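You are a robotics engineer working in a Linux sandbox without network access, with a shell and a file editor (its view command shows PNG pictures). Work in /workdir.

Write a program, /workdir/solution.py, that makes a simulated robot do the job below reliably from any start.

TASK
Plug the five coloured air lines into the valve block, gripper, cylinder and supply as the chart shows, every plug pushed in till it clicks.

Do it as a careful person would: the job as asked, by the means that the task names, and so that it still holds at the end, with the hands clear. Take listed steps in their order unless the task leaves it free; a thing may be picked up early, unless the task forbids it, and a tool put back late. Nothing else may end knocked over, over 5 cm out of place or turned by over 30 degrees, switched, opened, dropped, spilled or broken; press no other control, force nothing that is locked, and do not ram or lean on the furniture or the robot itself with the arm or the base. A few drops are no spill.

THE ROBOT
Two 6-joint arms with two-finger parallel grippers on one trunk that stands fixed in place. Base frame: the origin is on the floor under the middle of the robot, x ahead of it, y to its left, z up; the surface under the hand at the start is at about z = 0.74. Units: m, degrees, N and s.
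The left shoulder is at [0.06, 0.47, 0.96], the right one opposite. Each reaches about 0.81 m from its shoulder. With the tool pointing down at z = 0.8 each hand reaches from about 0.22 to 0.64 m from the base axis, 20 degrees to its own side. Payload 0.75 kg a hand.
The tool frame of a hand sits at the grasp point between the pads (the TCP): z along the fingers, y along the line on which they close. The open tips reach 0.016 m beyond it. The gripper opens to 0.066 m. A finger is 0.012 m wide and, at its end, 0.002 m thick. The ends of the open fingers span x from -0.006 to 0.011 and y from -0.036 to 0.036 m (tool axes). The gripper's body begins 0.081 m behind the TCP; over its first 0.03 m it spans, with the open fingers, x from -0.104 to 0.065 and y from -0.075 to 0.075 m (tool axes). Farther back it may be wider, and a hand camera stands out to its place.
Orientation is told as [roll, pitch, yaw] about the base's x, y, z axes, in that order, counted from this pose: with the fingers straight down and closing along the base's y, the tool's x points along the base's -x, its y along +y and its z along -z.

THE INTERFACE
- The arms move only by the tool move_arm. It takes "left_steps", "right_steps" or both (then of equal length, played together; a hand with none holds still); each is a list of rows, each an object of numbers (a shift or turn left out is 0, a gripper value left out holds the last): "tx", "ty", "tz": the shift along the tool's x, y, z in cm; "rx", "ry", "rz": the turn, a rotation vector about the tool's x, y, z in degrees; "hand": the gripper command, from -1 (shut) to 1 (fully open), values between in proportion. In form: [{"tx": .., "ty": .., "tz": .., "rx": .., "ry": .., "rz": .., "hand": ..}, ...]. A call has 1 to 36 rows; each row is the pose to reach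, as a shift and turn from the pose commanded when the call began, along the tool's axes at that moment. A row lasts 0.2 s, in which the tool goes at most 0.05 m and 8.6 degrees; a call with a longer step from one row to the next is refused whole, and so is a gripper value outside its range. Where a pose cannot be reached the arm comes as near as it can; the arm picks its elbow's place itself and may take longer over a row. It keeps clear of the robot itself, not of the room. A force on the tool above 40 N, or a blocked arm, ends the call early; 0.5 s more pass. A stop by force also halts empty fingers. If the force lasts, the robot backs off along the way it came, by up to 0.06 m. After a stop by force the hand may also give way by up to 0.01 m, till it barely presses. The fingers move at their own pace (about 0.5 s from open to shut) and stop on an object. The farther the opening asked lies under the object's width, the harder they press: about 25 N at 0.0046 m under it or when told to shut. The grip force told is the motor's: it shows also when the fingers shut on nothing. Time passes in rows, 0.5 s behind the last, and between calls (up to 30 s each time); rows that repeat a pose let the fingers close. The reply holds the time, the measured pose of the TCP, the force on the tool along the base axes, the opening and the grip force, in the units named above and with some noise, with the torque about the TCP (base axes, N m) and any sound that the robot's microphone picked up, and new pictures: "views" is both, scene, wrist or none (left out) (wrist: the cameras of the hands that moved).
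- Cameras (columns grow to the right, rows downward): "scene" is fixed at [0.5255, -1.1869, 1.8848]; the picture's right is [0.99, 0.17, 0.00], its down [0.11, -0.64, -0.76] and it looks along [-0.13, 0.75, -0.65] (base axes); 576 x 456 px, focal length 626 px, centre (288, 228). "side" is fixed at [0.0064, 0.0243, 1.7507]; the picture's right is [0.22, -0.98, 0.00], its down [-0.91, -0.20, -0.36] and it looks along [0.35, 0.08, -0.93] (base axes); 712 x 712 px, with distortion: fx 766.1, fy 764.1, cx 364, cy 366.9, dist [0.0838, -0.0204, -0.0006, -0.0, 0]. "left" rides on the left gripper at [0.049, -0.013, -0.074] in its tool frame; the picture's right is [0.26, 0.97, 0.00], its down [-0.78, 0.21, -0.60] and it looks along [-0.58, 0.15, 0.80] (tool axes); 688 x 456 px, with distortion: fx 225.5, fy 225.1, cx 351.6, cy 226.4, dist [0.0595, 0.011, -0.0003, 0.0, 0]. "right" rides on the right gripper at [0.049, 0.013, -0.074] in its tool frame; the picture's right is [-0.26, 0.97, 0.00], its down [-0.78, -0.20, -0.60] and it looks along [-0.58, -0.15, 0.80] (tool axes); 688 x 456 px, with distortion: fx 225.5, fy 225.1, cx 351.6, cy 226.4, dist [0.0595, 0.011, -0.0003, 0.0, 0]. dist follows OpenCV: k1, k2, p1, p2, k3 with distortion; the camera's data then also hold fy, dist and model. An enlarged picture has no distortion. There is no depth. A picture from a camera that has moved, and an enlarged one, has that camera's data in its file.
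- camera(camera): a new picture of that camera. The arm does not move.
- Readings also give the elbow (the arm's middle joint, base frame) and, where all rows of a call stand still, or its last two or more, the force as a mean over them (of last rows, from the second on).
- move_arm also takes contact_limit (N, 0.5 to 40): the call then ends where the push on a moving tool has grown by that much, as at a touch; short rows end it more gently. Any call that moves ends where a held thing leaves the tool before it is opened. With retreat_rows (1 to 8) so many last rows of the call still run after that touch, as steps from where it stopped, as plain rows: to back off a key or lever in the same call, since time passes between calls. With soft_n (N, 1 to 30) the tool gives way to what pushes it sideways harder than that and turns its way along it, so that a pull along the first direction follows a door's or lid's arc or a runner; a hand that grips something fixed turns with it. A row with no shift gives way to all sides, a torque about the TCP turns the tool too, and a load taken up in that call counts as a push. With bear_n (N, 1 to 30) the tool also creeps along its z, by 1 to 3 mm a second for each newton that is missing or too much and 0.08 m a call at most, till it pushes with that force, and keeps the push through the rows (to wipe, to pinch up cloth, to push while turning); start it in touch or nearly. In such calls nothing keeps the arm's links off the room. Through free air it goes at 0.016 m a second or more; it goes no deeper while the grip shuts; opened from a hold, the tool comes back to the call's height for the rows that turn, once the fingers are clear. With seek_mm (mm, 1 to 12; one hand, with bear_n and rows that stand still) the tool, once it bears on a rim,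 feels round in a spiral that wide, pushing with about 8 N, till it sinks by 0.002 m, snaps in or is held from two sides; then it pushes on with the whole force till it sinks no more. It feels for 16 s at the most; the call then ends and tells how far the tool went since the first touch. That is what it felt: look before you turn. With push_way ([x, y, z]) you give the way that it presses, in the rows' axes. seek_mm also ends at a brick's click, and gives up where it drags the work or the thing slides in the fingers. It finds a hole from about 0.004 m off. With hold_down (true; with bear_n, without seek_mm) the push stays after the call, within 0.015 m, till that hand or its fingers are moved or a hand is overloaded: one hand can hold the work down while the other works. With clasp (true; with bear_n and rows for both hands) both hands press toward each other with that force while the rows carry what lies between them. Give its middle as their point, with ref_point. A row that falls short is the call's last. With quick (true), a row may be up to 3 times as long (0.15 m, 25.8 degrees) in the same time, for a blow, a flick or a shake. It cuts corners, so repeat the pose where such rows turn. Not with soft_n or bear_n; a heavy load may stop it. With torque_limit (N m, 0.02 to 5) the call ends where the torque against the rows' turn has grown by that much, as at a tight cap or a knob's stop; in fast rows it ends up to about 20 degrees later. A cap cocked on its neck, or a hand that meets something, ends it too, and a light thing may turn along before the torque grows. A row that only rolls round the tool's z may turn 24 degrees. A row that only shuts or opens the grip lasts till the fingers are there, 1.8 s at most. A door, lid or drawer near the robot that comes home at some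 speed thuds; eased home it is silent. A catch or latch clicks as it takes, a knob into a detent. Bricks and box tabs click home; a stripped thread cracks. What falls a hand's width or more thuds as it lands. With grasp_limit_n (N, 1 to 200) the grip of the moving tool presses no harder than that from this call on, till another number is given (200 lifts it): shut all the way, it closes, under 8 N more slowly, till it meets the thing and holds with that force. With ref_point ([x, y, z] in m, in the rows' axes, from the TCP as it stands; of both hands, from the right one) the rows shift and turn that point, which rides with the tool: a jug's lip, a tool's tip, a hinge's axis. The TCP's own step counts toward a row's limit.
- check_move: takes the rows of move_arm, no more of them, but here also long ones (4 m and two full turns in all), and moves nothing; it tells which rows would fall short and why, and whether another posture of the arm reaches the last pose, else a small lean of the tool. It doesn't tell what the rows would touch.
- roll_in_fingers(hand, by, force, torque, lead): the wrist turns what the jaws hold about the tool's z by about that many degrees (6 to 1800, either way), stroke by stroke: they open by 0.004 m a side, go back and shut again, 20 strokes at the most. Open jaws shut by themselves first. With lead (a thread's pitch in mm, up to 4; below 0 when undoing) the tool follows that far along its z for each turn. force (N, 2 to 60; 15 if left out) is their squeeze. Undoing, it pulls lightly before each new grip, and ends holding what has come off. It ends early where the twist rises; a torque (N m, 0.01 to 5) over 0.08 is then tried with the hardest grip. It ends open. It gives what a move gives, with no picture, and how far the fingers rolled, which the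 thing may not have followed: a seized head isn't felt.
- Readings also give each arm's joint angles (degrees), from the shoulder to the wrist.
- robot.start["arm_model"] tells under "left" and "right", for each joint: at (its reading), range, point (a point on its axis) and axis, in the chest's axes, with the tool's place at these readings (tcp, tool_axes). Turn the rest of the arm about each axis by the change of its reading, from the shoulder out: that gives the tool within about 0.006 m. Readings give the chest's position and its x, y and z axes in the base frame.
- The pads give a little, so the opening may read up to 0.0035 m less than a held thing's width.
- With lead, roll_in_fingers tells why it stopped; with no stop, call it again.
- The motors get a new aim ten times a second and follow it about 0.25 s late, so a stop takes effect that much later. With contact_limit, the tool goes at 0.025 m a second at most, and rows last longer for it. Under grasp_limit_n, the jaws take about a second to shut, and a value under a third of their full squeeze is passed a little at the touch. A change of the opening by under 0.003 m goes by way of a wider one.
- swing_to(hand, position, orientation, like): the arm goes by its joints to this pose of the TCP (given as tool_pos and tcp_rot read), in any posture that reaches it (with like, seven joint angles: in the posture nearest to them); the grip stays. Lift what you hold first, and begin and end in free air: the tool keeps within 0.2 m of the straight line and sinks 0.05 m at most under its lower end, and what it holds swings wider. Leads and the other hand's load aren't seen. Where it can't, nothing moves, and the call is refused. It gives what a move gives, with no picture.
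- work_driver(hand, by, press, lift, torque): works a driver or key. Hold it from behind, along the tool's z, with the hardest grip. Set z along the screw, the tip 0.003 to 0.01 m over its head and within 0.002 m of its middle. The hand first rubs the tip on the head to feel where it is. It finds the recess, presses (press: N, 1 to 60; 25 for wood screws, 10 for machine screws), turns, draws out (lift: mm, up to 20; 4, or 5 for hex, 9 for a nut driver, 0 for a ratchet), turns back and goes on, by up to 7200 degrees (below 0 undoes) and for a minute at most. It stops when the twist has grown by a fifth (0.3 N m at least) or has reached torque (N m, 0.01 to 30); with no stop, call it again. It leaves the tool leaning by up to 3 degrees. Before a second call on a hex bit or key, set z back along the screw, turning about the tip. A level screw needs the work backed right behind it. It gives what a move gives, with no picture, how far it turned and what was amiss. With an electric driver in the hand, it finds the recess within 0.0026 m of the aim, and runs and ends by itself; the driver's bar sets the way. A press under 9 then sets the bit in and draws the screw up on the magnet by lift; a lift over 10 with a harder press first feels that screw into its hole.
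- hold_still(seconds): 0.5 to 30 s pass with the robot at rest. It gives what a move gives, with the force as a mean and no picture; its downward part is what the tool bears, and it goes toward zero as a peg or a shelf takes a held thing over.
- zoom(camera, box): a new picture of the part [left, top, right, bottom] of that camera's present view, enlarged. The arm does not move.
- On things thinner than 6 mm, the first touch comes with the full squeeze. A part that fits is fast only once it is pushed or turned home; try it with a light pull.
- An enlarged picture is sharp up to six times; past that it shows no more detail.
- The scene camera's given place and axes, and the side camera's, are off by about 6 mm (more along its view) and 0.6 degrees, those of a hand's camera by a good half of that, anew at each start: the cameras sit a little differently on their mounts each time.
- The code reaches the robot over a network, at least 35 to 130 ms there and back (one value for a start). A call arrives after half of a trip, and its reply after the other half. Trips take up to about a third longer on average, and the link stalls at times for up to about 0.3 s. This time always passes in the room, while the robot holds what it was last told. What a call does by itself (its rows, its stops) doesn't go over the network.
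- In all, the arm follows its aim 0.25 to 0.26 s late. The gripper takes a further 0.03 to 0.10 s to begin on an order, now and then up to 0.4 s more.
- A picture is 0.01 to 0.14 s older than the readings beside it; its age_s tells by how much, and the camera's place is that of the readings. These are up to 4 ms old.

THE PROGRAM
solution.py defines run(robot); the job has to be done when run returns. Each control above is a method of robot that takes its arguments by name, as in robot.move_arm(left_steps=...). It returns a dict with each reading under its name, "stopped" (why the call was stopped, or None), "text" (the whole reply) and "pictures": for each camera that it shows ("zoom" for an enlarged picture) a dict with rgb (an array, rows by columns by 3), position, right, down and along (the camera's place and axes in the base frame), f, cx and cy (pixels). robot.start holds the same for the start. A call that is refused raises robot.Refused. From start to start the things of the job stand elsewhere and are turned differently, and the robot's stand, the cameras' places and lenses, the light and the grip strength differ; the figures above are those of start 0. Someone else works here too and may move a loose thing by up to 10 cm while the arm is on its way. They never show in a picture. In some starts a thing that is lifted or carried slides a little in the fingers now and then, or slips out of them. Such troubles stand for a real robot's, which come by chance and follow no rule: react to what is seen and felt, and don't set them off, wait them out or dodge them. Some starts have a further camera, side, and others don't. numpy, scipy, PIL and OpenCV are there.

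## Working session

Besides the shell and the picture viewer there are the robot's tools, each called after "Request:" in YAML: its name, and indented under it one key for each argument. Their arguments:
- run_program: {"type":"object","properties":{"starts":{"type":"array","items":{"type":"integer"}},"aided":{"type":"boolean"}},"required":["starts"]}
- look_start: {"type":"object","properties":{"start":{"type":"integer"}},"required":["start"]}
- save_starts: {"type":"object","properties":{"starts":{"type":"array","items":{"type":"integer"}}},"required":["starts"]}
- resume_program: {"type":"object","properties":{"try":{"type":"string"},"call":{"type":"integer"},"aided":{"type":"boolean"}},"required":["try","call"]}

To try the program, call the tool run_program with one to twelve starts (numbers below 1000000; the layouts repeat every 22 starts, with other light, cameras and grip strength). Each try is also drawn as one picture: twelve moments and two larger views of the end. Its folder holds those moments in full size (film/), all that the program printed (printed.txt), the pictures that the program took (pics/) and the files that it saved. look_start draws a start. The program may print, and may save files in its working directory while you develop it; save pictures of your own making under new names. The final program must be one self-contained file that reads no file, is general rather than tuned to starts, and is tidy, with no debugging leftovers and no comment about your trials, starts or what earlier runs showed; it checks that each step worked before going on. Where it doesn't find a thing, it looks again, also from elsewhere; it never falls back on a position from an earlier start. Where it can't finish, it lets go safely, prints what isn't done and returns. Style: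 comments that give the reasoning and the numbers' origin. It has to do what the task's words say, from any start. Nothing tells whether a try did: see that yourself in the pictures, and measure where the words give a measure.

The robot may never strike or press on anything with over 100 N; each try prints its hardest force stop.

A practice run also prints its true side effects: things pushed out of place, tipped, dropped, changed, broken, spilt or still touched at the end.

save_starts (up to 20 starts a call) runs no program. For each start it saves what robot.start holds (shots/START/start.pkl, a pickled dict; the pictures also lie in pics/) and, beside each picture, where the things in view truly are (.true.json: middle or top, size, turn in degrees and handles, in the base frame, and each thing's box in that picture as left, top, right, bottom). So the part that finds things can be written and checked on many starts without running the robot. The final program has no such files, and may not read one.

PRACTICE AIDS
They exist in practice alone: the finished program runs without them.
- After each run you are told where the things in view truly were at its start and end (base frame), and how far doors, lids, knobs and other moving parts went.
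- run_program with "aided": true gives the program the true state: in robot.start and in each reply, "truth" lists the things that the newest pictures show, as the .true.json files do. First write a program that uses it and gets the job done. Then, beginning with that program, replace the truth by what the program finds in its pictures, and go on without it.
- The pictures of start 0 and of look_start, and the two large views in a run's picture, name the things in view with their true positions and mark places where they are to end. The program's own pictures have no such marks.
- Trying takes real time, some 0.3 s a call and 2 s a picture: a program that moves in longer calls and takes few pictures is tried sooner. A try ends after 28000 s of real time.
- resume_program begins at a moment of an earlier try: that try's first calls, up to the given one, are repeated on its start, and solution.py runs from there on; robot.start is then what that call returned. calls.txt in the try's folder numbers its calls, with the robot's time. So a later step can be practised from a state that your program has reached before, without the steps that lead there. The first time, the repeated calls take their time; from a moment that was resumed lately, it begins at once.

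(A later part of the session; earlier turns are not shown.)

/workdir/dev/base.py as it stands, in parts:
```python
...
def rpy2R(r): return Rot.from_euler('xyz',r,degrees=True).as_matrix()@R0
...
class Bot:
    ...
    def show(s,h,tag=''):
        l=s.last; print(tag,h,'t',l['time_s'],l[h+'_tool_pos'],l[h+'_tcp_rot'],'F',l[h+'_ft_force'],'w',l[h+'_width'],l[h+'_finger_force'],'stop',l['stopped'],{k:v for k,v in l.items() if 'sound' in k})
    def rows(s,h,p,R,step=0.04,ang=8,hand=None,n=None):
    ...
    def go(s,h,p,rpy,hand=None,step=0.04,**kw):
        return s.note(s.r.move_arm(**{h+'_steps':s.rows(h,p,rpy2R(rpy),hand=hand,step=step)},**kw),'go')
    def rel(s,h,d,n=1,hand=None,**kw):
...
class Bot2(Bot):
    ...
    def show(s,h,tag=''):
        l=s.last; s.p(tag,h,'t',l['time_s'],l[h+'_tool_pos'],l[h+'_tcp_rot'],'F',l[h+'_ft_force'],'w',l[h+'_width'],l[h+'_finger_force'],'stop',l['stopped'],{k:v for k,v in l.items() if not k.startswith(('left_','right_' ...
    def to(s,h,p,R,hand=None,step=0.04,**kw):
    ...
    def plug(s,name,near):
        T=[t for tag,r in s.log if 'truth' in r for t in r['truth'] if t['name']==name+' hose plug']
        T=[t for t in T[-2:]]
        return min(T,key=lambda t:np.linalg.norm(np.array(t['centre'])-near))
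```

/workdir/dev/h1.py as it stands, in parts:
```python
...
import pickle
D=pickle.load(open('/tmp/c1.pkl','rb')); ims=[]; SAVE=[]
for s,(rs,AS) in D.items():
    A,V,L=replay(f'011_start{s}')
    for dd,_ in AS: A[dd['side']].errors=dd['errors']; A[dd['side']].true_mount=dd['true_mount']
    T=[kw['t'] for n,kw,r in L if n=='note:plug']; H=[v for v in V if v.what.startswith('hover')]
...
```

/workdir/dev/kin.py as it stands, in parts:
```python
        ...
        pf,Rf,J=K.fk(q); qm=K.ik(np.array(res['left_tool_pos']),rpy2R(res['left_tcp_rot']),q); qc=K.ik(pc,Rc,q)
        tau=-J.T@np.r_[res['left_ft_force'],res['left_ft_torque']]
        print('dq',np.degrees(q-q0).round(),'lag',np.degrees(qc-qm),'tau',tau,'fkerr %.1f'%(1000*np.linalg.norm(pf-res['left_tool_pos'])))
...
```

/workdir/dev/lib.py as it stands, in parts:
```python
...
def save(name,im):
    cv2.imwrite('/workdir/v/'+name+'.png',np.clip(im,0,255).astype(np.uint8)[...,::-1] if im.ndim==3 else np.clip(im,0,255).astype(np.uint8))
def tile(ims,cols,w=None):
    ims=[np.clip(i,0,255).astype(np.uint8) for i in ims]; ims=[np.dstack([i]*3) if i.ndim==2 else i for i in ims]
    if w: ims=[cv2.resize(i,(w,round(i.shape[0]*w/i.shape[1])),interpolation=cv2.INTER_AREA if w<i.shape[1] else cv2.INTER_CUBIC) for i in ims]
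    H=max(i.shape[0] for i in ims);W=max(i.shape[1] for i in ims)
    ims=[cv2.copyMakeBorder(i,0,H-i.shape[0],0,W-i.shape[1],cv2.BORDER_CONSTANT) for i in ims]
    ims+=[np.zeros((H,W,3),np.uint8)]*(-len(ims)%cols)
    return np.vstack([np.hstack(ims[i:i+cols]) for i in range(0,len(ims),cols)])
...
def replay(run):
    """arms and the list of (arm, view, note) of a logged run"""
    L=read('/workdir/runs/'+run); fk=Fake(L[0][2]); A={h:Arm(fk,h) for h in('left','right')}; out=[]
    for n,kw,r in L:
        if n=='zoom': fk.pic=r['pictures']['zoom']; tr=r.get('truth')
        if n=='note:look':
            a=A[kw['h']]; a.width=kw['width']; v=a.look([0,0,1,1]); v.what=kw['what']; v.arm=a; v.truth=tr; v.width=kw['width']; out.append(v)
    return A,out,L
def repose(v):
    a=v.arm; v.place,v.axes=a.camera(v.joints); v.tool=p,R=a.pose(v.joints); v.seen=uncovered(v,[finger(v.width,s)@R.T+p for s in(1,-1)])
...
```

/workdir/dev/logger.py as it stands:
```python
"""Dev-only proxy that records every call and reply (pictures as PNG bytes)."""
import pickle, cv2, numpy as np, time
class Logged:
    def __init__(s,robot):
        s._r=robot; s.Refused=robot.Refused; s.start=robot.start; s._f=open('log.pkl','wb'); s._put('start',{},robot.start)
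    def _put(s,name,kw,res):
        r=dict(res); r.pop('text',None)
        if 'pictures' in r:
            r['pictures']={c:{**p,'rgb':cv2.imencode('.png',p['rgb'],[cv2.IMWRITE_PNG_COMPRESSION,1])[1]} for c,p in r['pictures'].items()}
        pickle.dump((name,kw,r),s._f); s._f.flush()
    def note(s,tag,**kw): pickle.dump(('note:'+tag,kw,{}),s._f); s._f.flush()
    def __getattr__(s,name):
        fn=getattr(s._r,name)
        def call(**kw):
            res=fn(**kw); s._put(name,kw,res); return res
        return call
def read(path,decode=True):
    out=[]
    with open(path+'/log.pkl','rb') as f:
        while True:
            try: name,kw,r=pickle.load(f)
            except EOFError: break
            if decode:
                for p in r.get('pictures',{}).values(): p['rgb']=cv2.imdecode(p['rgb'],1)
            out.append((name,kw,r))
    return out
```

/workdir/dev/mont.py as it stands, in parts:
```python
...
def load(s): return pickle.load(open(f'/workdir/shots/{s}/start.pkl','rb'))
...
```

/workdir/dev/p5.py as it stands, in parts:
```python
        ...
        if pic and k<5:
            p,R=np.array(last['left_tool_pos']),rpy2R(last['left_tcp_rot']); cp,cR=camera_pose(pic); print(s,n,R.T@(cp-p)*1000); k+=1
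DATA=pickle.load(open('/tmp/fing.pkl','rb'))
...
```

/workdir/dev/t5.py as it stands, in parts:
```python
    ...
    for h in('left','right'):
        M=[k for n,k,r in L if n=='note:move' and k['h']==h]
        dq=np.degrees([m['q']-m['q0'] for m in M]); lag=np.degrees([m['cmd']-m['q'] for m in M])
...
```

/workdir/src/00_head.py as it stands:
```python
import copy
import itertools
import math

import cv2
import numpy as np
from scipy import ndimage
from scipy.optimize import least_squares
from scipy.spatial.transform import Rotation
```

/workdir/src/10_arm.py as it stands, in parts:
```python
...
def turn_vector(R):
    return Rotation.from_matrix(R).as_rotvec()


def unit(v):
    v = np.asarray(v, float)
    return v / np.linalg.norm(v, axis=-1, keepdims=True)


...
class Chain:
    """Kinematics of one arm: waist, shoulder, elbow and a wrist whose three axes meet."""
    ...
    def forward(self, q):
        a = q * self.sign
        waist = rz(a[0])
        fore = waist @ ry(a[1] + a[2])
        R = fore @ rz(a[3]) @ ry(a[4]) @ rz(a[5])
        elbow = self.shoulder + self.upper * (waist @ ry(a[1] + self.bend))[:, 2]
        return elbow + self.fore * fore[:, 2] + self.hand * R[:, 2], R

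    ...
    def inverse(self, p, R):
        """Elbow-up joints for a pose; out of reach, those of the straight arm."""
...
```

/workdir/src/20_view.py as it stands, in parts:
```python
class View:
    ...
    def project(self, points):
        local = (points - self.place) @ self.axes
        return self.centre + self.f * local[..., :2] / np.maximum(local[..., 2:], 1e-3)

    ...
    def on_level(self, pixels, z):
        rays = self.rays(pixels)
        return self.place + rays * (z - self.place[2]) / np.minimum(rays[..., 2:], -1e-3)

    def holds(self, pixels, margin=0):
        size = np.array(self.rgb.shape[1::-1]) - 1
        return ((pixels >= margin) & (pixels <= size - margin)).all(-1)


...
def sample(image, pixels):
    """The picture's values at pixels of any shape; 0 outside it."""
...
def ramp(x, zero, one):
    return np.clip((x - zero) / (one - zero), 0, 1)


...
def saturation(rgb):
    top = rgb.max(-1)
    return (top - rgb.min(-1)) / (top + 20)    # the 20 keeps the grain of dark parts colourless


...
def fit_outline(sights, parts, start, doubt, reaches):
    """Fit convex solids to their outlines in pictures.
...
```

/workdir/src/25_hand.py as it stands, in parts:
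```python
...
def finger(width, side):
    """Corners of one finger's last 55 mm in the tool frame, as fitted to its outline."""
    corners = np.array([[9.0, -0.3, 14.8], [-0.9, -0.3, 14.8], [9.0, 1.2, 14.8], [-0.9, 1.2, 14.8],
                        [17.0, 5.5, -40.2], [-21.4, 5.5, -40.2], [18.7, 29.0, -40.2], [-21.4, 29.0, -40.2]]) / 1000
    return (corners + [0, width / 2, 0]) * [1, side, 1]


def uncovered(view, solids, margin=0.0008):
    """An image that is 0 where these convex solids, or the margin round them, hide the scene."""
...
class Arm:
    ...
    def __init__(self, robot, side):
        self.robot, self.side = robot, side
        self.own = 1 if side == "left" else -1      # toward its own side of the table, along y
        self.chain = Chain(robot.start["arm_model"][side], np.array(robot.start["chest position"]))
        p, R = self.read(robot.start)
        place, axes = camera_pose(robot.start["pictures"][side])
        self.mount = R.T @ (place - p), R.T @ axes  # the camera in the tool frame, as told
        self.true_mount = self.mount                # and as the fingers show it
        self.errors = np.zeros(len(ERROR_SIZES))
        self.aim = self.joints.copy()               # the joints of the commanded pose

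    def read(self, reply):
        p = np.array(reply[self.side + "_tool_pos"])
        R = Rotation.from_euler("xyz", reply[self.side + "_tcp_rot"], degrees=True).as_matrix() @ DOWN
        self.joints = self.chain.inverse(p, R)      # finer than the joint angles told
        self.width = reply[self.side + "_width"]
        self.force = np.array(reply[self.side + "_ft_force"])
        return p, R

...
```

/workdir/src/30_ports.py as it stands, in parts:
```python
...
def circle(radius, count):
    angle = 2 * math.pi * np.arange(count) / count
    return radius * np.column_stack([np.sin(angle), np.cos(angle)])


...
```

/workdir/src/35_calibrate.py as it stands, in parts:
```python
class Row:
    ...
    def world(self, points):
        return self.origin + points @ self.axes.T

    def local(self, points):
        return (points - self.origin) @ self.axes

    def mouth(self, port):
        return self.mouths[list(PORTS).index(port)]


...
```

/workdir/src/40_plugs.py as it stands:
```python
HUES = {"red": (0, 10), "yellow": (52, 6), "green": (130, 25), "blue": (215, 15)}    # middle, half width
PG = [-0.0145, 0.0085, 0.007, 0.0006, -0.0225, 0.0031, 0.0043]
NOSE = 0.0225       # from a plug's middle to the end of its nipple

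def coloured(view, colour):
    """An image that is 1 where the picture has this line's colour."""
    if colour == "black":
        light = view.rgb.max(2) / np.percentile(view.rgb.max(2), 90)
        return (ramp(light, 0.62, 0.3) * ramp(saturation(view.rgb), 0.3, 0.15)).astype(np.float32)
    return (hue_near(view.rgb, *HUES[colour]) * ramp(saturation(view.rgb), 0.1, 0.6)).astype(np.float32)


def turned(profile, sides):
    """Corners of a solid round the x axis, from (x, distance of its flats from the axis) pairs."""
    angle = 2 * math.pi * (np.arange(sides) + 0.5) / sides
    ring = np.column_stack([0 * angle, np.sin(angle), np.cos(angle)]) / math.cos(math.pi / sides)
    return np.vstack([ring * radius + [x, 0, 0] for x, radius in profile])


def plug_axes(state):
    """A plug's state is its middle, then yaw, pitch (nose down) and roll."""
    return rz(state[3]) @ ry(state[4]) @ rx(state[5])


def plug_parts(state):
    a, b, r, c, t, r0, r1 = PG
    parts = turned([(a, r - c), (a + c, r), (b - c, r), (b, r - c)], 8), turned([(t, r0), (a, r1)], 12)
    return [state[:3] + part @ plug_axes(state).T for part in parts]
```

View /workdir/v/a.png

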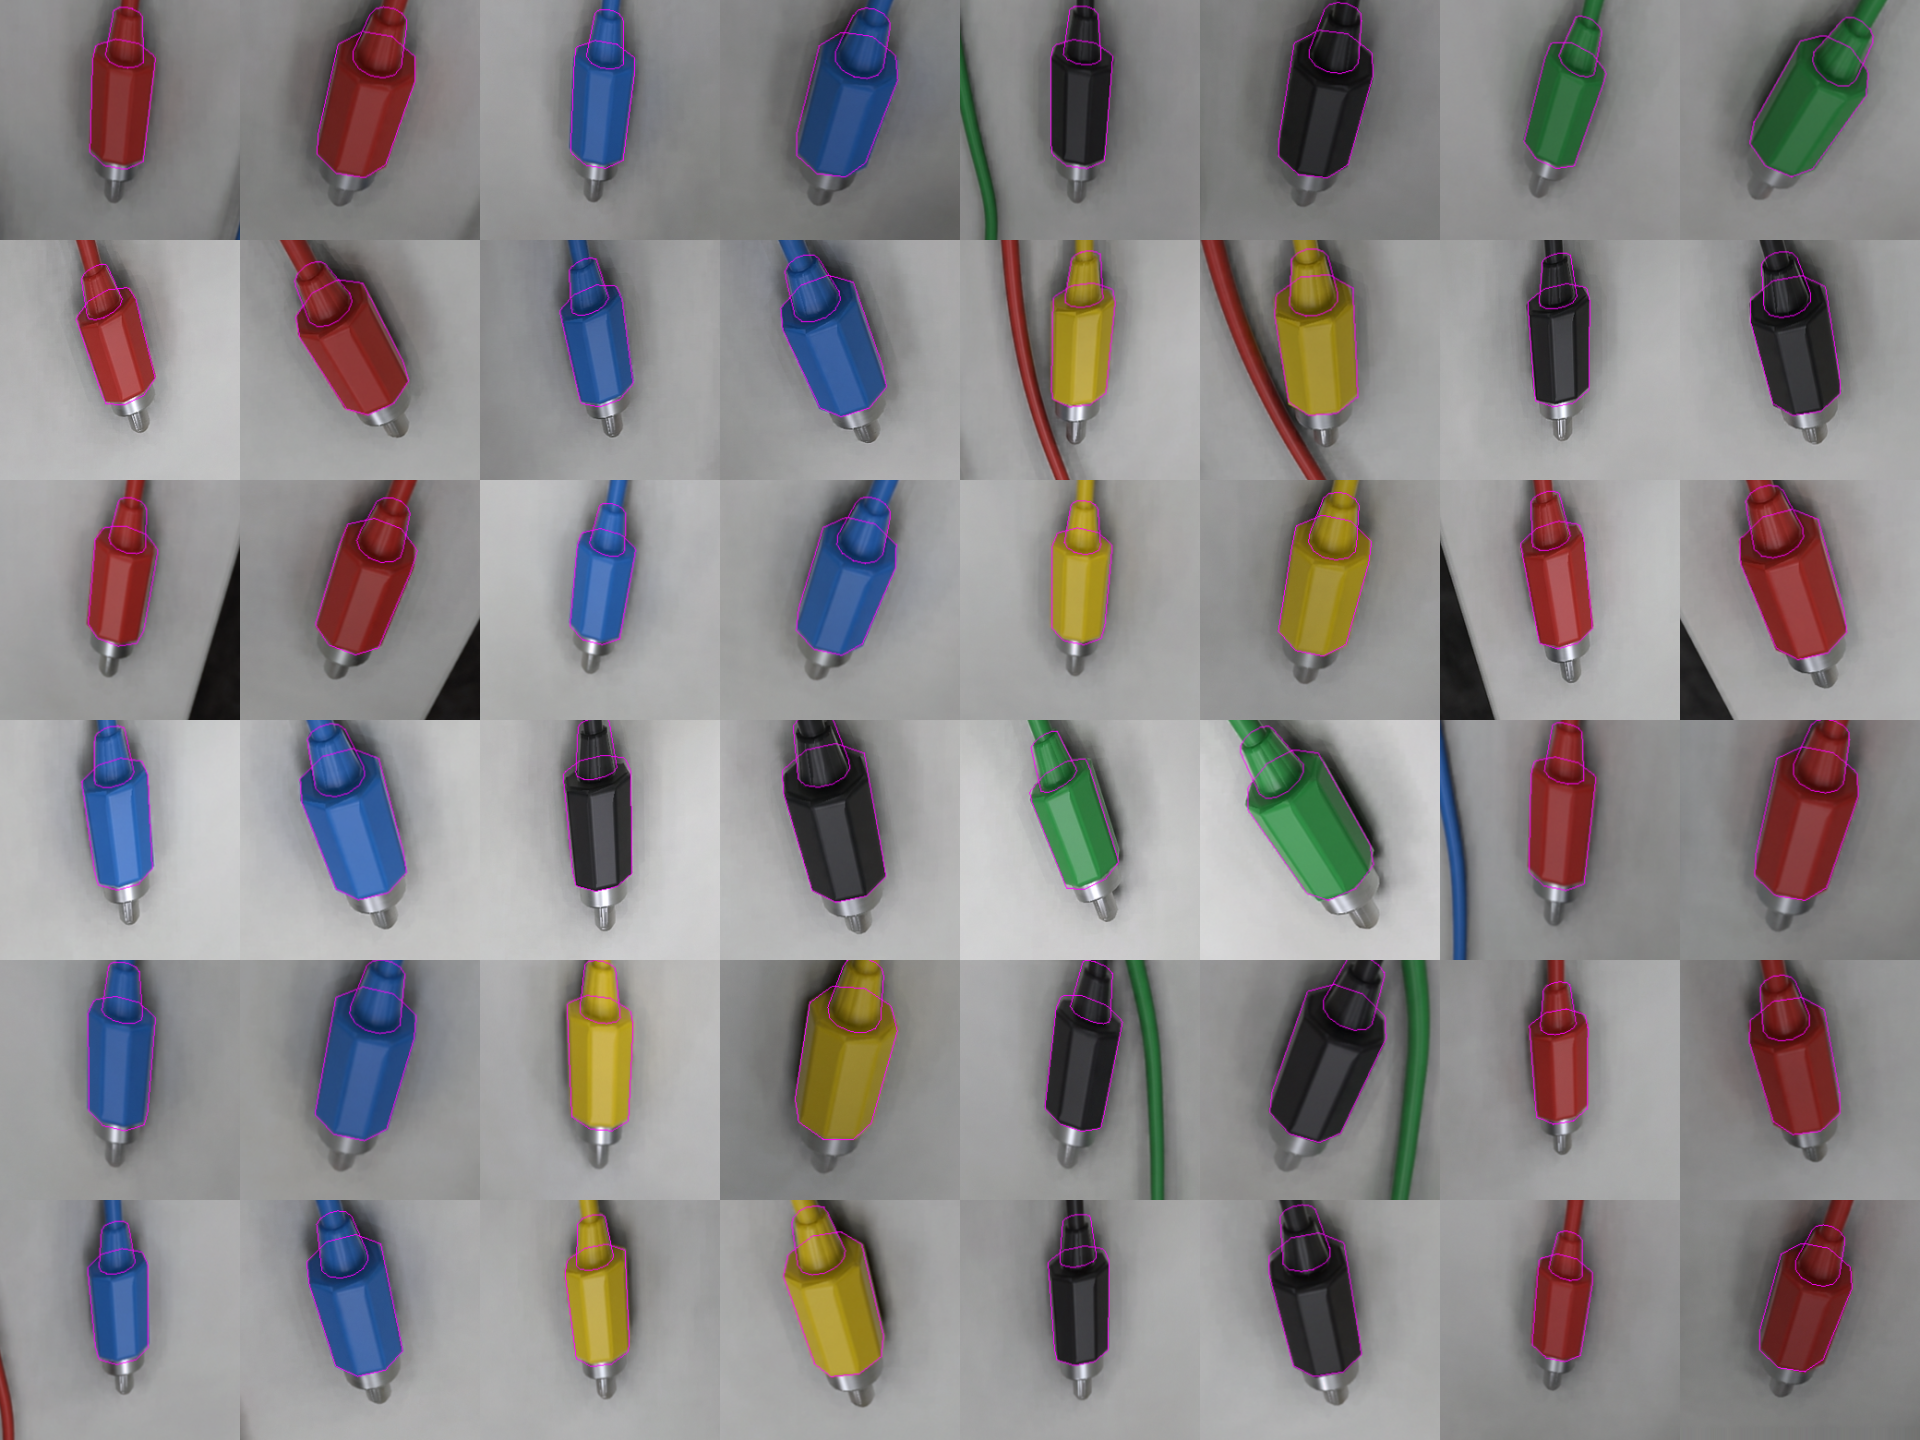

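```bash
cd /workdir/dev && cat > h2.py <<'E'
from lib import *
import pickle
S=pickle.load(open('/tmp/h1.pkl','rb')); G0=np.array(PG); R=[]
for col,s,x,sh in S:
    def parts(y):
        PG[:]=[y[4],G0[1],*y[5:10]]; return plug_parts(np.r_[y[:4],0,0])
    y,sh=fit_outline(s,parts,np.r_[x[:4],G0[0],G0[2:]],np.array([.004,.004,.003,.2,.003,.001,.001,.0003,.001,.001]),(.0015,.001,.001,.001,.001))
    print(col[:3],f'{sh:.2f}',f'z {(y[2]-LYING_Z)*1e3:.1f}',y[4:]*1e3); R.append(y[4:])
print(np.median(R,0)*1e3)
E
python h2.py
```

```text
red 0.91 z 2.2 [-13.61   6.8    0.64 -22.49   2.48   3.68]
bla 0.87 z 1.3 [-13.87   6.87   0.69 -22.48   2.48   3.77]
red 0.84 z 0.2 [-13.78   6.94   0.71 -22.48   2.54   3.78]
yel 0.82 z -0.5 [-13.75   7.02   0.84 -22.48   2.56   3.8 ]
red 0.90 z 2.6 [-13.8    6.71   0.81 -22.49   2.46   3.65]
yel 0.91 z 2.4 [-13.71   6.83   0.78 -22.49   2.45   3.9 ]
blu 0.90 z 0.4 [-13.76   6.8    0.74 -22.5    2.49   3.71]
gre 0.78 z -0.4 [-13.86   6.83   0.68 -22.49   2.49   3.75]
blu 0.91 z 0.3 [-13.82   6.82   0.67 -22.49   2.5    3.72]
bla 0.85 z -0.5 [-13.82   6.88   0.63 -22.49   2.48   3.85]
blu 0.91 z -1.8 [-14.02   6.81   0.7  -22.49   2.54   3.73]
bla 0.85 z -1.2 [-13.71   6.88   0.6  -22.5    2.53   3.64]
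blu 0.89 z 0.8 [-13.85   6.98   0.73 -22.49   2.52   3.95]
bla 0.80 z 5.2 [-13.78   6.93   0.85 -22.48   2.48   4.02]
blu 0.90 z -0.1 [-13.81   6.9    0.61 -22.49   2.52   3.69]
[-13.8    6.87   0.7  -22.49   2.49   3.75]
```

```bash
cd /workdir && python - <<'E'
s=open('src/40_plugs.py').read()
s=s.replace("PG = [-0.0145, 0.0085, 0.007, 0.0006, -0.0225, 0.0031, 0.0043]\n","")
a=s.index("def plug_parts")
s=s[:a]+'''# The coloured parts of a plug, about its middle: the eight-sided body and the sleeve of the hose.
BODY = turned([(-0.0139, 0.0062), (-0.0132, 0.0069), (0.0078, 0.0069), (0.0085, 0.0062)], 8)
SLEEVE = turned([(-0.0225, 0.0025), (-0.0139, 0.0038)], 12)
STEEL = turned([(0.0085, 0.0055), (0.0135, 0.0055)], 12), turned([(0.0135, 0.0028), (0.021, 0.0026), (NOSE, 0.001)], 12)


def plug_parts(state, parts=(BODY, SLEEVE)):
    return [state[:3] + part @ plug_axes(state).T for part in parts]
'''
open('src/40_plugs.py','w').write(s)
E
cat > src/45_room.py <<'E'

# The units as boxes, in mm: from and to, behind the mouths, along the row and over the table.
UNITS = np.array([
    [3, 70, -31, 31, 0, 6], [9, 56, -21, 21, 0, 72], [8, 60, -21, 21, 72, 130],             # supply
    [3, 70, 46, 156, 0, 6], [9, 56, 56, 146, 0, 72], [20, 44, 72, 129, 72, 112],            # gripper
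    [3, 70, 172, 412, 0, 6], [9, 56, 182, 402, 0, 72],                                      # valve block
    [14, 52, 198, 259, 72, 97], [14, 52, 324, 385, 72, 97],                                 # its two coils
    [3, 70, 439, 595, 0, 6], [8, 58, 446, 587, 0, 76], [24, 42, 587, 620, 30, 50],          # cylinder
    [105, 300, -100, 700, 0, 300]]) / 1000                                                  # chart
E
cat > dev/u1.py <<'E'
from lib import *
import pickle
D=pickle.load(open('/tmp/c1.pkl','rb')); ims=[]
for s,ids in((5,[1,6,7,9,11,13,15,17,19,21,23,27]),):
    rs,AS=D[s]; row=Row(*rs); A,V,L=replay(f'011_start{s}')
    for dd,_ in AS: A[dd['side']].errors=dd['errors']; A[dd['side']].true_mount=dd['true_mount']
    V=[v for v in V if v.what in('row','calib')]
    for v in V: repose(v)
    def gain(v): return sum(v.holds(v.project(m+[.03,0,.06]))*sample(v.seen,v.project(m+[.03,0,.06])[None])[0]/np.linalg.norm(m-v.place) for m in row.mouths[[0,1,3,7,8,9]])
    for v in sorted(V,key=gain)[::-1][:6]:
        im=np.ascontiguousarray(v.rgb.copy())
        for b in UNITS[:-1]:
            C=row.world(np.array([[x,-y,z] for x in b[:2] for y in b[2:4] for z in b[4:]])); uv=v.project(C)
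            if np.abs(uv).max()>3000: continue
            for i,j in itertools.combinations(range(8),2):
                if bin(i^j).count('1')==1 and (i<4 or i&1) and (j<4 or j&1): cv2.line(im,tuple(uv[i].round().astype(int)),tuple(uv[j].round().astype(int)),(255,0,255),1)
        ims.append(im)
save('a',tile(ims,2,900))
E
cd dev && python u1.py
```

```text
(no output)
```

View /workdir/v/a.png

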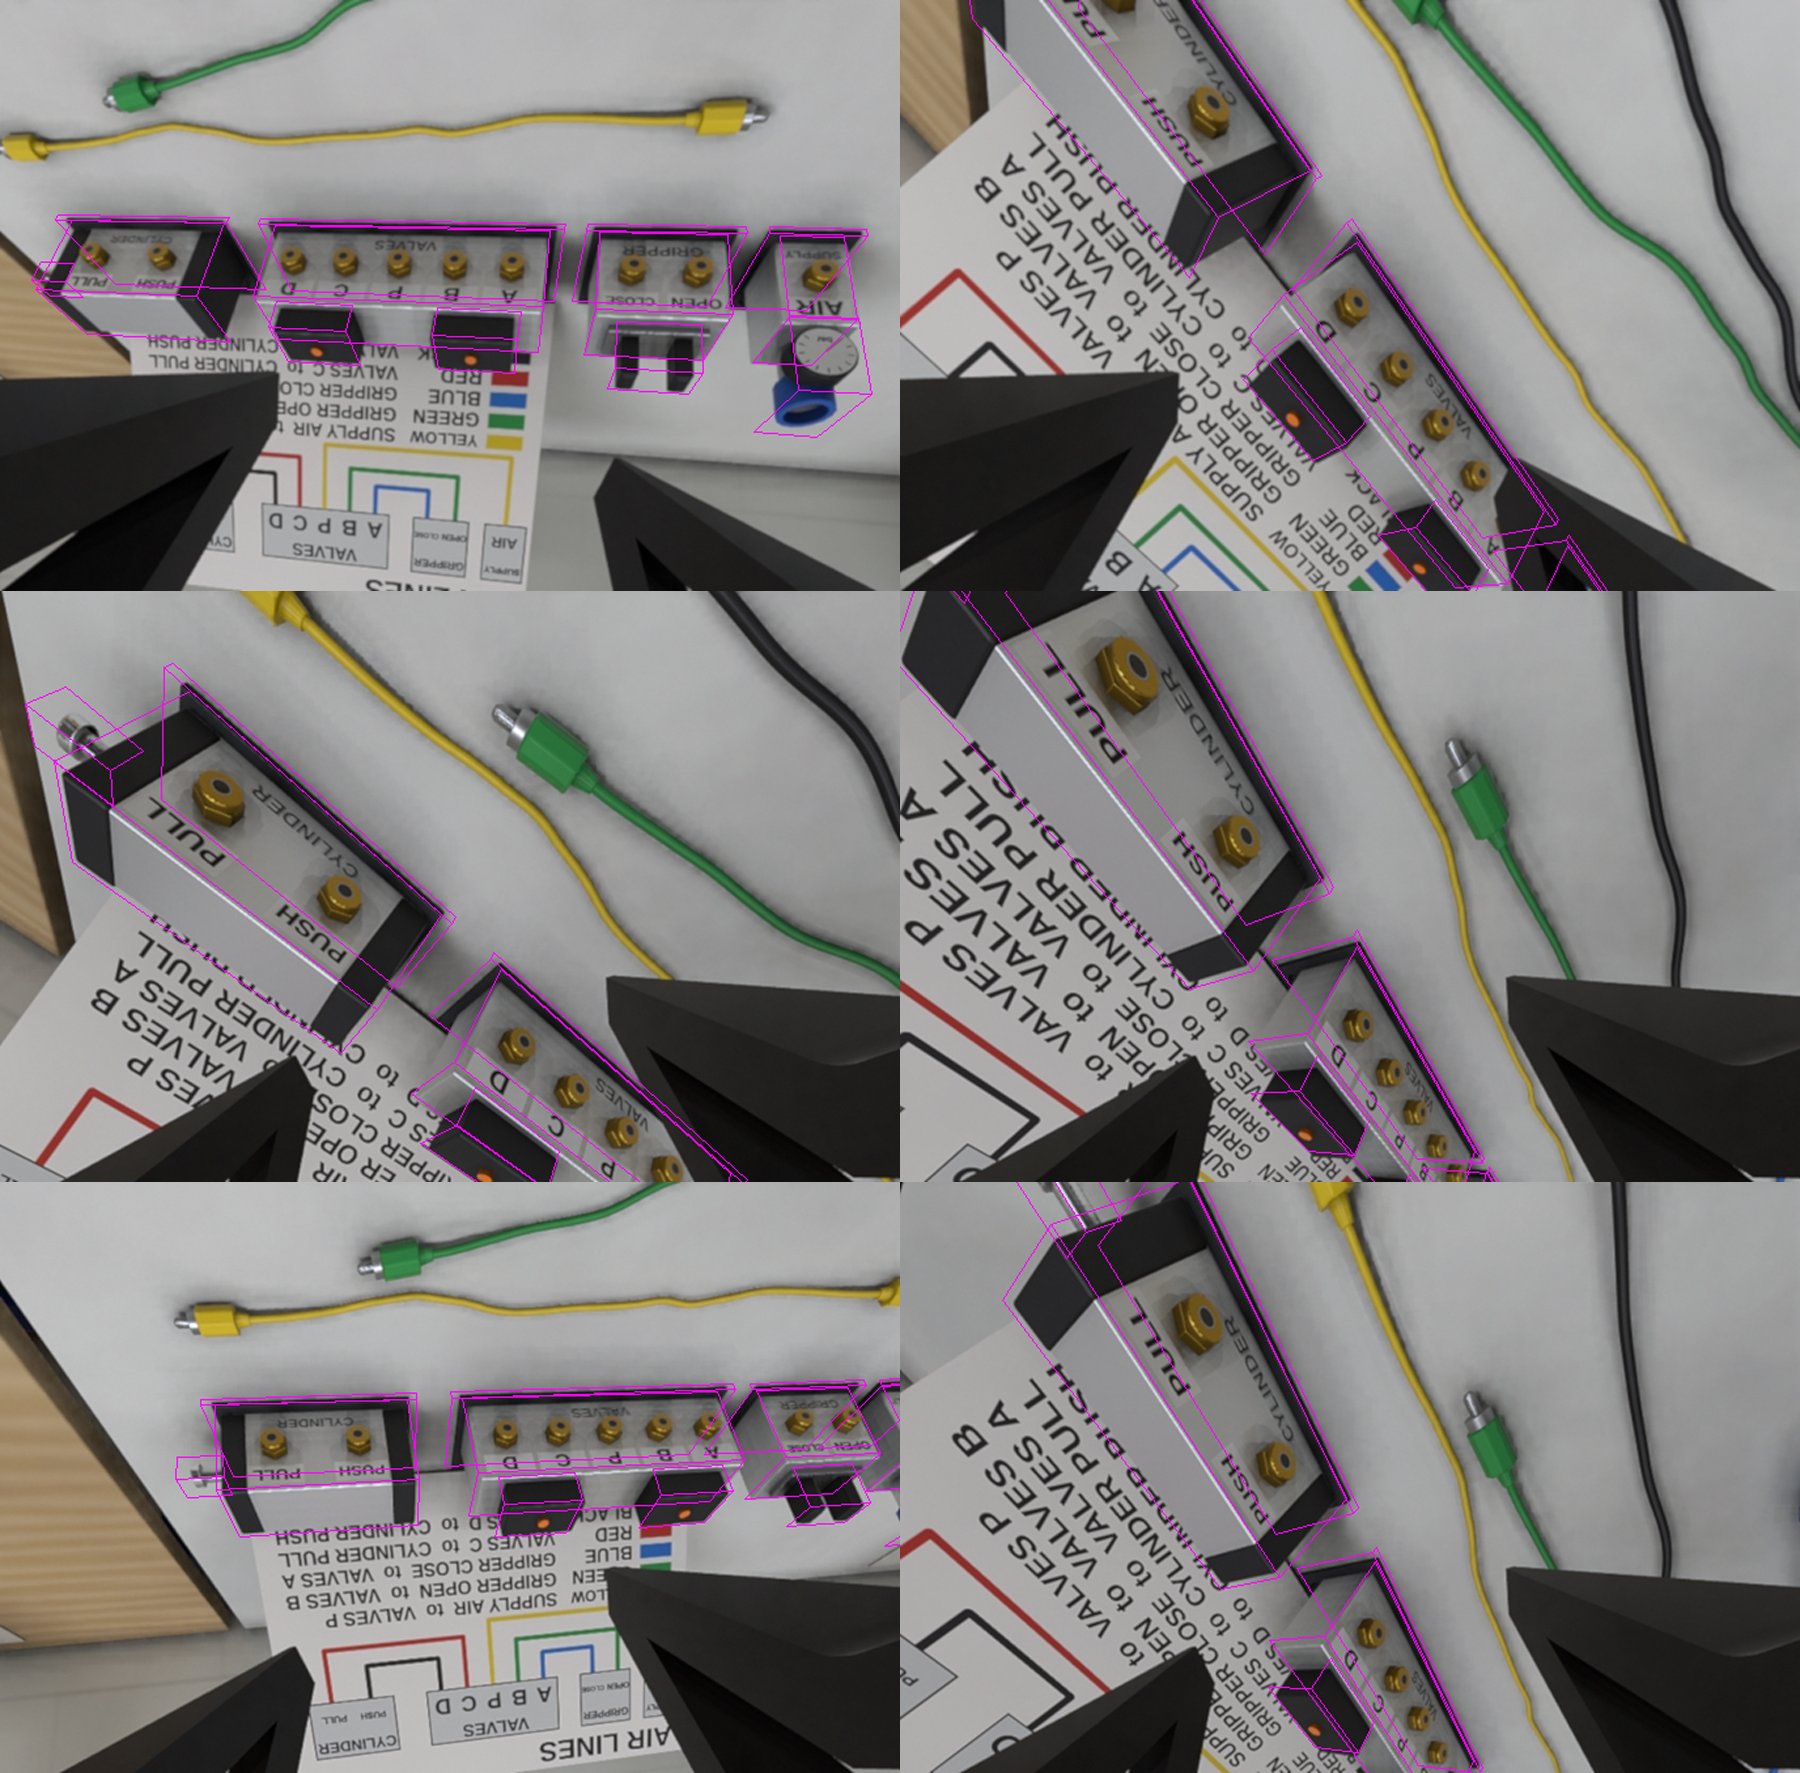

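```bash
cd /workdir/dev && cat > k1.py <<'E'
from lib import *
import pickle
from base import rpy2R
def jac(c,q):
    p,R=c.forward(q); J=[]
    for i in range(6):
        p1,R1=c.forward(q+np.eye(6)[i]*1e-5); J.append(np.r_[p1-p,turn_vector(R1@R.T)]/1e-5)
    return np.array(J).T
for s in (2,3,5,11):
    L=read(f'/workdir/runs/011_start{s}',False); st=L[0][2]; C={h:Chain(st['arm_model'][h],np.array(st['chest position'])) for h in('left','right')}
    E=[];T=[];G=[];W=[]
    for n,kw,r in L:
        if n=='move_arm': last=r
        if n=='note:move':
            h=kw['h'];c=C[h]; E.append(c.forward(kw['q'])[0]-c.forward(kw['q1'])[0]); T.append(-jac(c,kw['q']).T@np.r_[last[h+'_ft_force'],last[h+'_ft_torque']]); G.append(kw['aim']-kw['q']); W.append(np.degrees(kw['q']-kw['q1'])*np.sign(kw['q1']-kw['q0']))
    E,T,G=np.array(E)*1e3,np.array(T),np.array(G)
    print(s,'err mean',E.mean(0),'sd',E.std(0),'overshoot deg',np.median(W,0)); print('   K',np.array([np.polyfit(G[:,i],T[:,i],1)[0] for i in range(6)]),'corr',np.array([np.corrcoef(G[:,i],T[:,i])[0,1] for i in range(6)]))
# blocked pushes of run 008
L=[r for t,r in pickle.load(open('/workdir/runs/008_start0/log.pkl','rb')) if 'left_tool_pos' in r]; c=C['left']
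for a,b in((L[-5],L[-1]),(L[-13],L[-7])):
    n=L.index(b)-L.index(a) if 0 else round((b['time_s']-a['time_s'])/0.83)
    pa,Ra,pb,Rb=np.array(a['left_tool_pos']),rpy2R(a['left_tcp_rot']),np.array(b['left_tool_pos']),rpy2R(b['left_tcp_rot'])
    qa,qb,qc=c.inverse(pa,Ra),c.inverse(pb,Rb),c.inverse(pa+[0.002*n,0,0],Ra); J=jac(c,qb)
    dt=-J.T@(np.r_[b['left_ft_force'],b['left_ft_torque']]-np.r_[a['left_ft_force'],a['left_ft_torque']]); print(n,dt,np.degrees(qc-qb),dt/(qc-qb))
E
python k1.py
```

```text
2 err mean [-0.06  0.05 -0.2 ] sd [0.91 1.09 1.19] overshoot deg [ 0.07 -0.    0.06  0.11  0.1   0.04]
   K [ 43.27  93.83 249.99   1.65  34.8   -0.44] corr [ 0.19  0.69  0.81  0.03  0.12 -0.04]
3 err mean [ 0.07 -0.07 -0.29] sd [1.42 1.45 1.5 ] overshoot deg [0.05 0.02 0.02 0.05 0.27 0.11]
   K [ 46.28  52.22 242.98 -14.   -14.64  -1.48] corr [ 0.24  0.46  0.75 -0.26 -0.04 -0.15]
5 err mean [-0.25  0.02 -0.25] sd [1.04 1.09 1.04] overshoot deg [0.09 0.04 0.13 0.04 0.08 0.07]
   K [ 45.44  64.83 274.78   3.16  33.88  -1.07] corr [ 0.19  0.56  0.79  0.07  0.1  -0.09]
11 err mean [-0.08  0.16 -0.11] sd [1.06 1.07 1.41] overshoot deg [0.04 0.09 0.14 0.06 0.11 0.07]
   K [ 60.64  83.3  269.08   0.25  62.88  -0.93] corr [ 0.26  0.61  0.79  0.01  0.2  -0.11]
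4 [-0.5   1.41 -4.17 -0.27 -2.4   0.06] [-0.22  0.16 -0.42 -0.31 -1.03  0.21] [130.   503.05 576.09  50.38 133.93  18.14]
6 [ 0.12  0.11 -3.88 -0.23 -1.99 -0.05] [-0.29 -0.09 -0.4  -0.19 -1.04  0.  ] [ -23.43  -66.63  557.71   66.94  109.76 -654.91]
```

```bash
cd /workdir
sed -i 's/^from scipy import ndimage/from scipy import ndimage, sparse/; s/^from scipy.spatial.transform/from scipy.sparse.csgraph import dijkstra\nfrom scipy.spatial.transform/' src/00_head.py
cat > src/45_room.py <<'E'

# The units as boxes, in mm: from and to, behind the mouths, along the row and over the table.
UNITS = np.array([
    [3, 70, -29, 29, 0, 6], [9, 56, -21, 21, 0, 71], [8, 60, -21, 21, 71, 130],     # supply and gauge
    [3, 70, 47, 154, 0, 6], [9, 56, 56, 146, 0, 71], [20, 44, 72, 129, 71, 112],    # gripper and jaws
    [3, 70, 173, 410, 0, 6], [9, 56, 183, 401, 0, 71],                              # valve block
    [14, 52, 197, 260, 71, 98], [14, 52, 323, 386, 71, 98],                         # its coils and buttons
    [3, 70, 441, 592, 0, 6], [8, 58, 446, 587, 0, 75], [24, 42, 587, 620, 30, 50],  # cylinder and rod
] + [[0, 9, 1000 * along - 9, 1000 * along + 9, 31, 49] for along in ALONG]) / 1000
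# Where the hand has no business: the chart behind the units, and the next bench.
BEYOND = np.array([[105, 400, -300, 900, 0, 300], [-400, 400, 800, 1200, 0, 300]]) / 1000


def lattice(x, y, z, gap=0.013):
    """Points on the faces of a box, given in mm."""
    axes = [np.linspace(a / 1000, b / 1000, 2 + int((b - a) / 1000 / gap)) for a, b in (x, y, z)]
    points = np.stack(np.meshgrid(*axes), -1).reshape(-1, 3)
    return points[((points == points.min(0)) | (points == points.max(0))).any(1)]


@functools.lru_cache(None)
def hand_points(width, own):
    """Points on the fingers and on the rest of the gripper, in the tool frame."""
    fingers = []
    for side in (1, -1):
        corners = finger(width, side)
        for share in np.linspace(0, 1, 9):
            level = (1 - share) * corners[:4] + share * corners[4:]
            fingers += [level, (level[::2] + level[1::2]) / 2]
    half = 500 * width
    rest = [lattice((-28, 28), (half + 8, half + 29), (-74, -48)),      # knuckles
            lattice((-28, 28), (-half - 29, -half - 8), (-74, -48)),
            lattice((-19, 19), (-75, 75), (-95, -74)),                  # rail
            lattice((-42, 25), (-30, 30), (-110, -85), 0.02),           # motor
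            lattice((-118, -62), (-25, 25), (-112, -88), 0.02),         # housing in front
            lattice((38, 64), (-13 * own - 12, -13 * own + 12), (-85, -73), 0.02)]    # camera
    return np.vstack(fingers), np.vstack(rest)


class Room:
    """What the hand must not touch: the units, and the plugs that are in."""

    def __init__(self, row):
        self.row = row
        self.seated = set()

    def boxes(self):
        plugs = [[-0.04, 0, PORTS[port] - 0.008, PORTS[port] + 0.008, 0.032, 0.048] for port in self.seated]
        return np.vstack([UNITS, np.reshape(plugs, (-1, 6))])

    def solids(self):
        return [self.row.world(np.array([[x, -along, z] for x in b[:2] for along in b[2:4] for z in b[4:]]))
                for b in self.boxes()]

    def clearance(self, arm, p, R, width):
        """The hand's least distance from all that; only the fingers may come near the table."""
        fingers, rest = hand_points(round(width, 3), arm.own)
        points = self.row.local(np.vstack([fingers, rest]) @ R.T + p) * [1, -1, 1]
        boxes = np.vstack([self.boxes(), BEYOND])
        low, high = boxes[:, ::2], boxes[:, 1::2]
        near = np.maximum(low - points.max(0), points.min(0) - high).max(1) < 0.03
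        outside = np.maximum(np.maximum(low[near] - points[:, None], points[:, None] - high[near]), 0)
        return min(math.sqrt((outside ** 2).sum(2).min(initial=0.03 ** 2)), points[len(fingers):, 2].min() - 0.015)
E
sed -i 's/^import itertools/import functools\nimport itertools/' src/00_head.py
cat >> src/40_plugs.py <<'E'


def plug_likeness(view, image, states):
    """How much the picture looks like a lying plug at each (x, y, yaw): about 1 for a plain one.

    Its body and sleeve must have the colour, some curve behind them too, and what is beside and
    before the body must not. Hidden spots tell nothing either way."""
    def spots(points):
        points = np.array(points, float) / 1000
        flat = (points[..., 0] + 1j * points[..., 1]).ravel() * np.exp(1j * states[:, 2:]) + states[:, :1] + 1j * states[:, 1:2]
        pixels = view.project(np.stack([flat.real, flat.imag, 0 * flat.real + LYING_Z + points[..., 2].ravel()], -1))
        seen = sample(view.seen, pixels)
        return (sample(image, pixels) * seen + 0.35 * (1 - seen)).reshape(len(states), *points.shape[:-1])

    body = spots([(x, y, 0) for x in (-12, -7, -2, 2, 6) for y in (-5, 0, 5)]).mean(1)
    sleeve = spots([(x, 0, 0) for x in (-18, -21, -24)]).mean(1)
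    hose = spots([[(-24 - d, bend * d * d, -0.12 * d) for d in range(4, 37, 4)]
                  for bend in np.linspace(-0.02, 0.02, 15)]).mean(2).max(1)
    beside = spots([(x, y, 0) for x in (-22, -12, -3, 6) for y in (-10.5, 10.5)]).mean(1)
    before = spots([(x, y, 0) for x in (15, 19) for y in (-3, 0, 3)]).mean(1)
    return (body + 0.3 * sleeve + 0.3 * hose - 0.7 * beside - 0.5 * before) / 1.6


def plug_near(view, image, middle, reach, yaws):
    """The lying plug that is most plainly within reach of a point: its state and likeness."""
    shifts = np.linspace(-reach, reach, 1 + 2 * round(reach / 0.002))
    states = np.array(list(itertools.product(middle[0] + shifts, middle[1] + shifts, yaws)))
    likeness = plug_likeness(view, image, states)
    x, y, yaw = states[likeness.argmax()]
    states = np.array(list(itertools.product(x + np.linspace(-0.002, 0.002, 5), y + np.linspace(-0.002, 0.002, 5),
                                             yaw + np.radians([-10, -5, 0, 5, 10]))))
    likeness = plug_likeness(view, image, states)
    x, y, yaw = states[likeness > likeness.max() - 0.015].mean(0)
    return np.array([x, y, LYING_Z, yaw, 0, 0]), likeness.max()
E
cat > src/50_scene.py <<'E'

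CELL = 0.002
HOSE = 0.43         # from sleeve to sleeve
HOSE_Z = TABLE + 0.0025


class End:
    """One end of a line: in a port, lying (state), or out of sight (neither)."""

    def __init__(self, colour, place, state=None, port=None):
        self.colour, self.place, self.state, self.port = colour, np.array(place[:2]), state, port
        self.hose = self.other = None    # its hose from here on, a point every 5 mm, and the other end


class Scene:
    """The plugs and hoses on the table, from pictures taken high above it."""

    def __init__(self, views, room):
        self.views, self.room = views, room
        self.corner = room.row.origin[:2] + [-0.42, -0.84]
        cells = np.stack(np.mgrid[:240, :570], -1)
        self.grid = np.dstack([self.corner + CELL * cells, np.full(cells.shape[:2], HOSE_Z)])
        # Each cell is read in the picture that shows it from most nearly above, away from any border.
        pixels, merits = [], []
        for view in views:
            view.seen = view.seen * uncovered(view, room.solids(), 0.0003)
            inside = cv2.distanceTransform(np.pad(view.seen, 1).astype(np.uint8), cv2.DIST_L2, 3)[1:-1, 1:-1]
            pixels.append(view.project(self.grid))
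            merits.append(sample(ramp(inside, 0, 40) ** 0.5, pixels[-1]) * unit(view.place - self.grid)[..., 2])
        self.source, self.known = np.argmax(merits, 0), np.max(merits, 0) > 0.05
        laid = lambda images: np.choose(self.source, [sample(i, p) for i, p in zip(images, pixels)]) * self.known
        self.images = {colour: [coloured(view, colour) for view in views] for colour in LINES}
        self.maps = {colour: laid(images) for colour, images in self.images.items()}
        self.busy = np.maximum(np.max(list(self.maps.values()), 0), ~self.known)
        bare = (self.busy < 0.4) & (laid([saturation(view.rgb) for view in views]) < 0.2)
        self.space = ndimage.distance_transform_edt(bare) * CELL    # to whatever is not bare table
        self.ends = {colour: self.find_line(colour) for colour in LINES}

    def cell(self, points):
        cells = np.round((np.asarray(points)[..., :2] - self.corner) / CELL).astype(int)
        return tuple(np.moveaxis(np.clip(cells, 0, np.array(self.known.shape) - 1), -1, 0))

    def find_plugs(self, colour):
        """Lying plugs of a colour, the plainest first. They are where the colour is thickest."""
        thick = ndimage.gaussian_filter(self.maps[colour], 0.005 / CELL)
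        thick[ndimage.uniform_filter(self.maps[colour], 25) > 0.4] = 0    # floor and the like
        peaks = np.argwhere((thick == ndimage.maximum_filter(thick, 9)) & (thick > 0.47))
        found = []
        for cell in sorted(map(tuple, peaks), key=lambda cell: -thick[cell])[:25]:
            k = self.source[cell]
            found.append(plug_near(self.views[k], self.images[colour][k], self.grid[cell], 0.008, np.radians(np.arange(0, 360, 15))))
        plugs = []
        for state, likeness in sorted(found, key=lambda plug: -plug[1]):
            if likeness > 0.55 and all(np.linalg.norm(state[:2] - other[:2]) > 0.012 for other in plugs):
                plugs.append(state)
        self.dbg = getattr(self, "dbg", {}); self.dbg[colour] = sorted([round(float(f[1]), 2) for f in found])[::-1][:4]
        return plugs

    def find_line(self, colour):
        row = self.room.row
        ends = [End(colour, row.mouth(port) - 0.036 * row.axes[:, 0], port=port)
                for port in LINES[colour] if port in self.room.seated]
        ends += [End(colour, state, state) for state in (self.find_plugs(colour) if len(ends) < 2 else [])]
        ends = ends[:2]
        if not ends:
            return ends
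        # The hose is the cheapest way along the colour; where it is covered, a way costs little more.
        strength = ndimage.gaussian_filter(self.maps[colour], 0.8) * (ndimage.uniform_filter(self.maps[colour], 13) < 0.6)
        cost = (1 / (0.03 + np.maximum(strength ** 2, 0.1 * self.busy))).ravel()
        index = np.arange(cost.size).reshape(strength.shape)
        steps = [(index[:-1], index[1:], 1), (index[:, :-1], index[:, 1:], 1),
                 (index[:-1, :-1], index[1:, 1:], 1.414), (index[:-1, 1:], index[1:, :-1], 1.414)]
        a, b = (np.concatenate([step[k].ravel() for step in steps]) for k in (0, 1))
        length = np.concatenate([np.full(step[0].size, step[2]) for step in steps])
        graph = sparse.csr_matrix((length * (cost[a] + cost[b]) / 2, (a, b)), (cost.size,) * 2)
        total, before = dijkstra(graph, directed=False, indices=index[self.tail(ends[0])], return_predecessors=True)
        if len(ends) == 2:
            way = [index[self.tail(ends[1])]]
        else:
            way = [np.where((strength.ravel() > 0.6) & (total < 3 * HOSE / CELL), total, 0).argmax()]
            ends.append(End(colour, self.grid.reshape(-1, 3)[way[0]]))
        while before[way[-1]] >= 0:
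            way.append(before[way[-1]])
        points = ndimage.gaussian_filter1d(self.grid.reshape(-1, 3)[way[::-1], :2], 1.5, axis=0, mode="nearest")
        walked = np.append(0, np.cumsum(np.linalg.norm(np.diff(points, axis=0), axis=1)))
        hose = np.column_stack([np.interp(np.arange(0, walked[-1] + 0.002, 0.005), walked, points[:, k]) for k in (0, 1)])
        ends[0].hose, ends[0].other, ends[1].hose, ends[1].other = hose, ends[1], hose[::-1], ends[0]
        return ends

    def tail(self, end):
        """The cell in which the hose is seen to leave an end."""
        if end.state is not None:
            return self.cell(end.state[:3] - 0.024 * plug_axes(end.state)[:, 0])
        raised = np.append(end.place, PORT_Z)
        view = self.views[self.source[self.cell(raised - [0.02, 0, 0])]]
        return self.cell(view.on_level(view.project(raised - [0.006, 0, 0]), HOSE_Z))
E
cat >> dev/lib.py <<'E'
COL={'red':(255,0,0),'yellow':(200,160,0),'green':(0,170,0),'blue':(0,80,255),'black':(0,0,0)}
def scene_pic(sc,k=2):
    G=cv2.resize(sc.grid,None,fx=k,fy=k); src=cv2.resize(sc.source.astype(np.uint8),None,fx=k,fy=k,interpolation=0)
    im=np.choose(src[...,None],[sample(v.rgb,v.project(G)) for v in sc.views]); im*=0.6+0.4*cv2.resize(sc.known.astype(np.float32),None,fx=k,fy=k)[...,None]
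    im=np.ascontiguousarray(im); px=lambda p:np.round((((np.asarray(p)[...,:2]-sc.corner)/CELL+0.5)*k-0.5)[...,::-1]*16).astype(np.int32)
    for c,E in sc.ends.items():
        if E: cv2.polylines(im,[px(E[0].hose)],False,(255,0,255) if c!='red' else (0,255,255),1,8,4)
        for e in E:
            if e.state is not None:
                cv2.circle(im,tuple(px(e.place)),16*8*k,COL[c],1,16,4); cv2.line(im,tuple(px(e.place)),tuple(px(e.state[:3]+0.03*plug_axes(e.state)[:,0])),(255,0,255),1,16,4)
            elif e.port is None: cv2.circle(im,tuple(px(e.place)),16*4*k,(255,128,0),2,16,4)
    sc.px=px; return im
E
cat > dev/s1.py <<'E'
from lib import *
import pickle,time
D=pickle.load(open('/tmp/c1.pkl','rb')); ims=[]
for s,(rs,AS) in D.items():
    A,V,L=replay(f'011_start{s}')
    for dd,_ in AS: A[dd['side']].errors=dd['errors']; A[dd['side']].true_mount=dd['true_mount']
    V=[v for v in V if v.what=='survey']
    for v in V: repose(v)
    t=time.time(); sc=Scene(V,Room(Row(*rs))); print(s,round(time.time()-t,1),sc.dbg,[len(E[0].hose)*5 for E in sc.ends.values()]); ims.append(scene_pic(sc)[::-1,::-1])
save('a',tile(ims,2,960))
E
cd dev && python s1.py
```

```text
2 1.6 {'yellow': [1.0, 0.95], 'green': [0.77, 0.7], 'blue': [0.97, 0.96, 0.77, 0.77], 'red': [0.92, 0.91], 'black': [0.97, 0.96, 0.96, 0.94]} [435, 435, 435, 430, 235]
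3 1.3 {'yellow': [0.99, 0.96], 'green': [0.78, 0.73], 'blue': [0.94, 0.92, 0.79, 0.78], 'red': [0.92, 0.91, 0.64], 'black': [0.92, 0.86, 0.76, 0.74]} [430, 430, 430, 425, 430]
5 1.3 {'yellow': [0.95, 0.93], 'green': [0.74, 0.68], 'blue': [0.95, 0.95, 0.7, 0.7], 'red': [0.96, 0.95], 'black': [0.96, 0.96, 0.91, 0.89]} [430, 435, 435, 435, 310]
11 1.4 {'yellow': [0.97, 0.93], 'green': [0.73, 0.72], 'blue': [0.98, 0.95, 0.77, 0.71], 'red': [0.91, 0.87], 'black': [0.93, 0.88, 0.84, 0.83]} [435, 435, 435, 435, 435]
```

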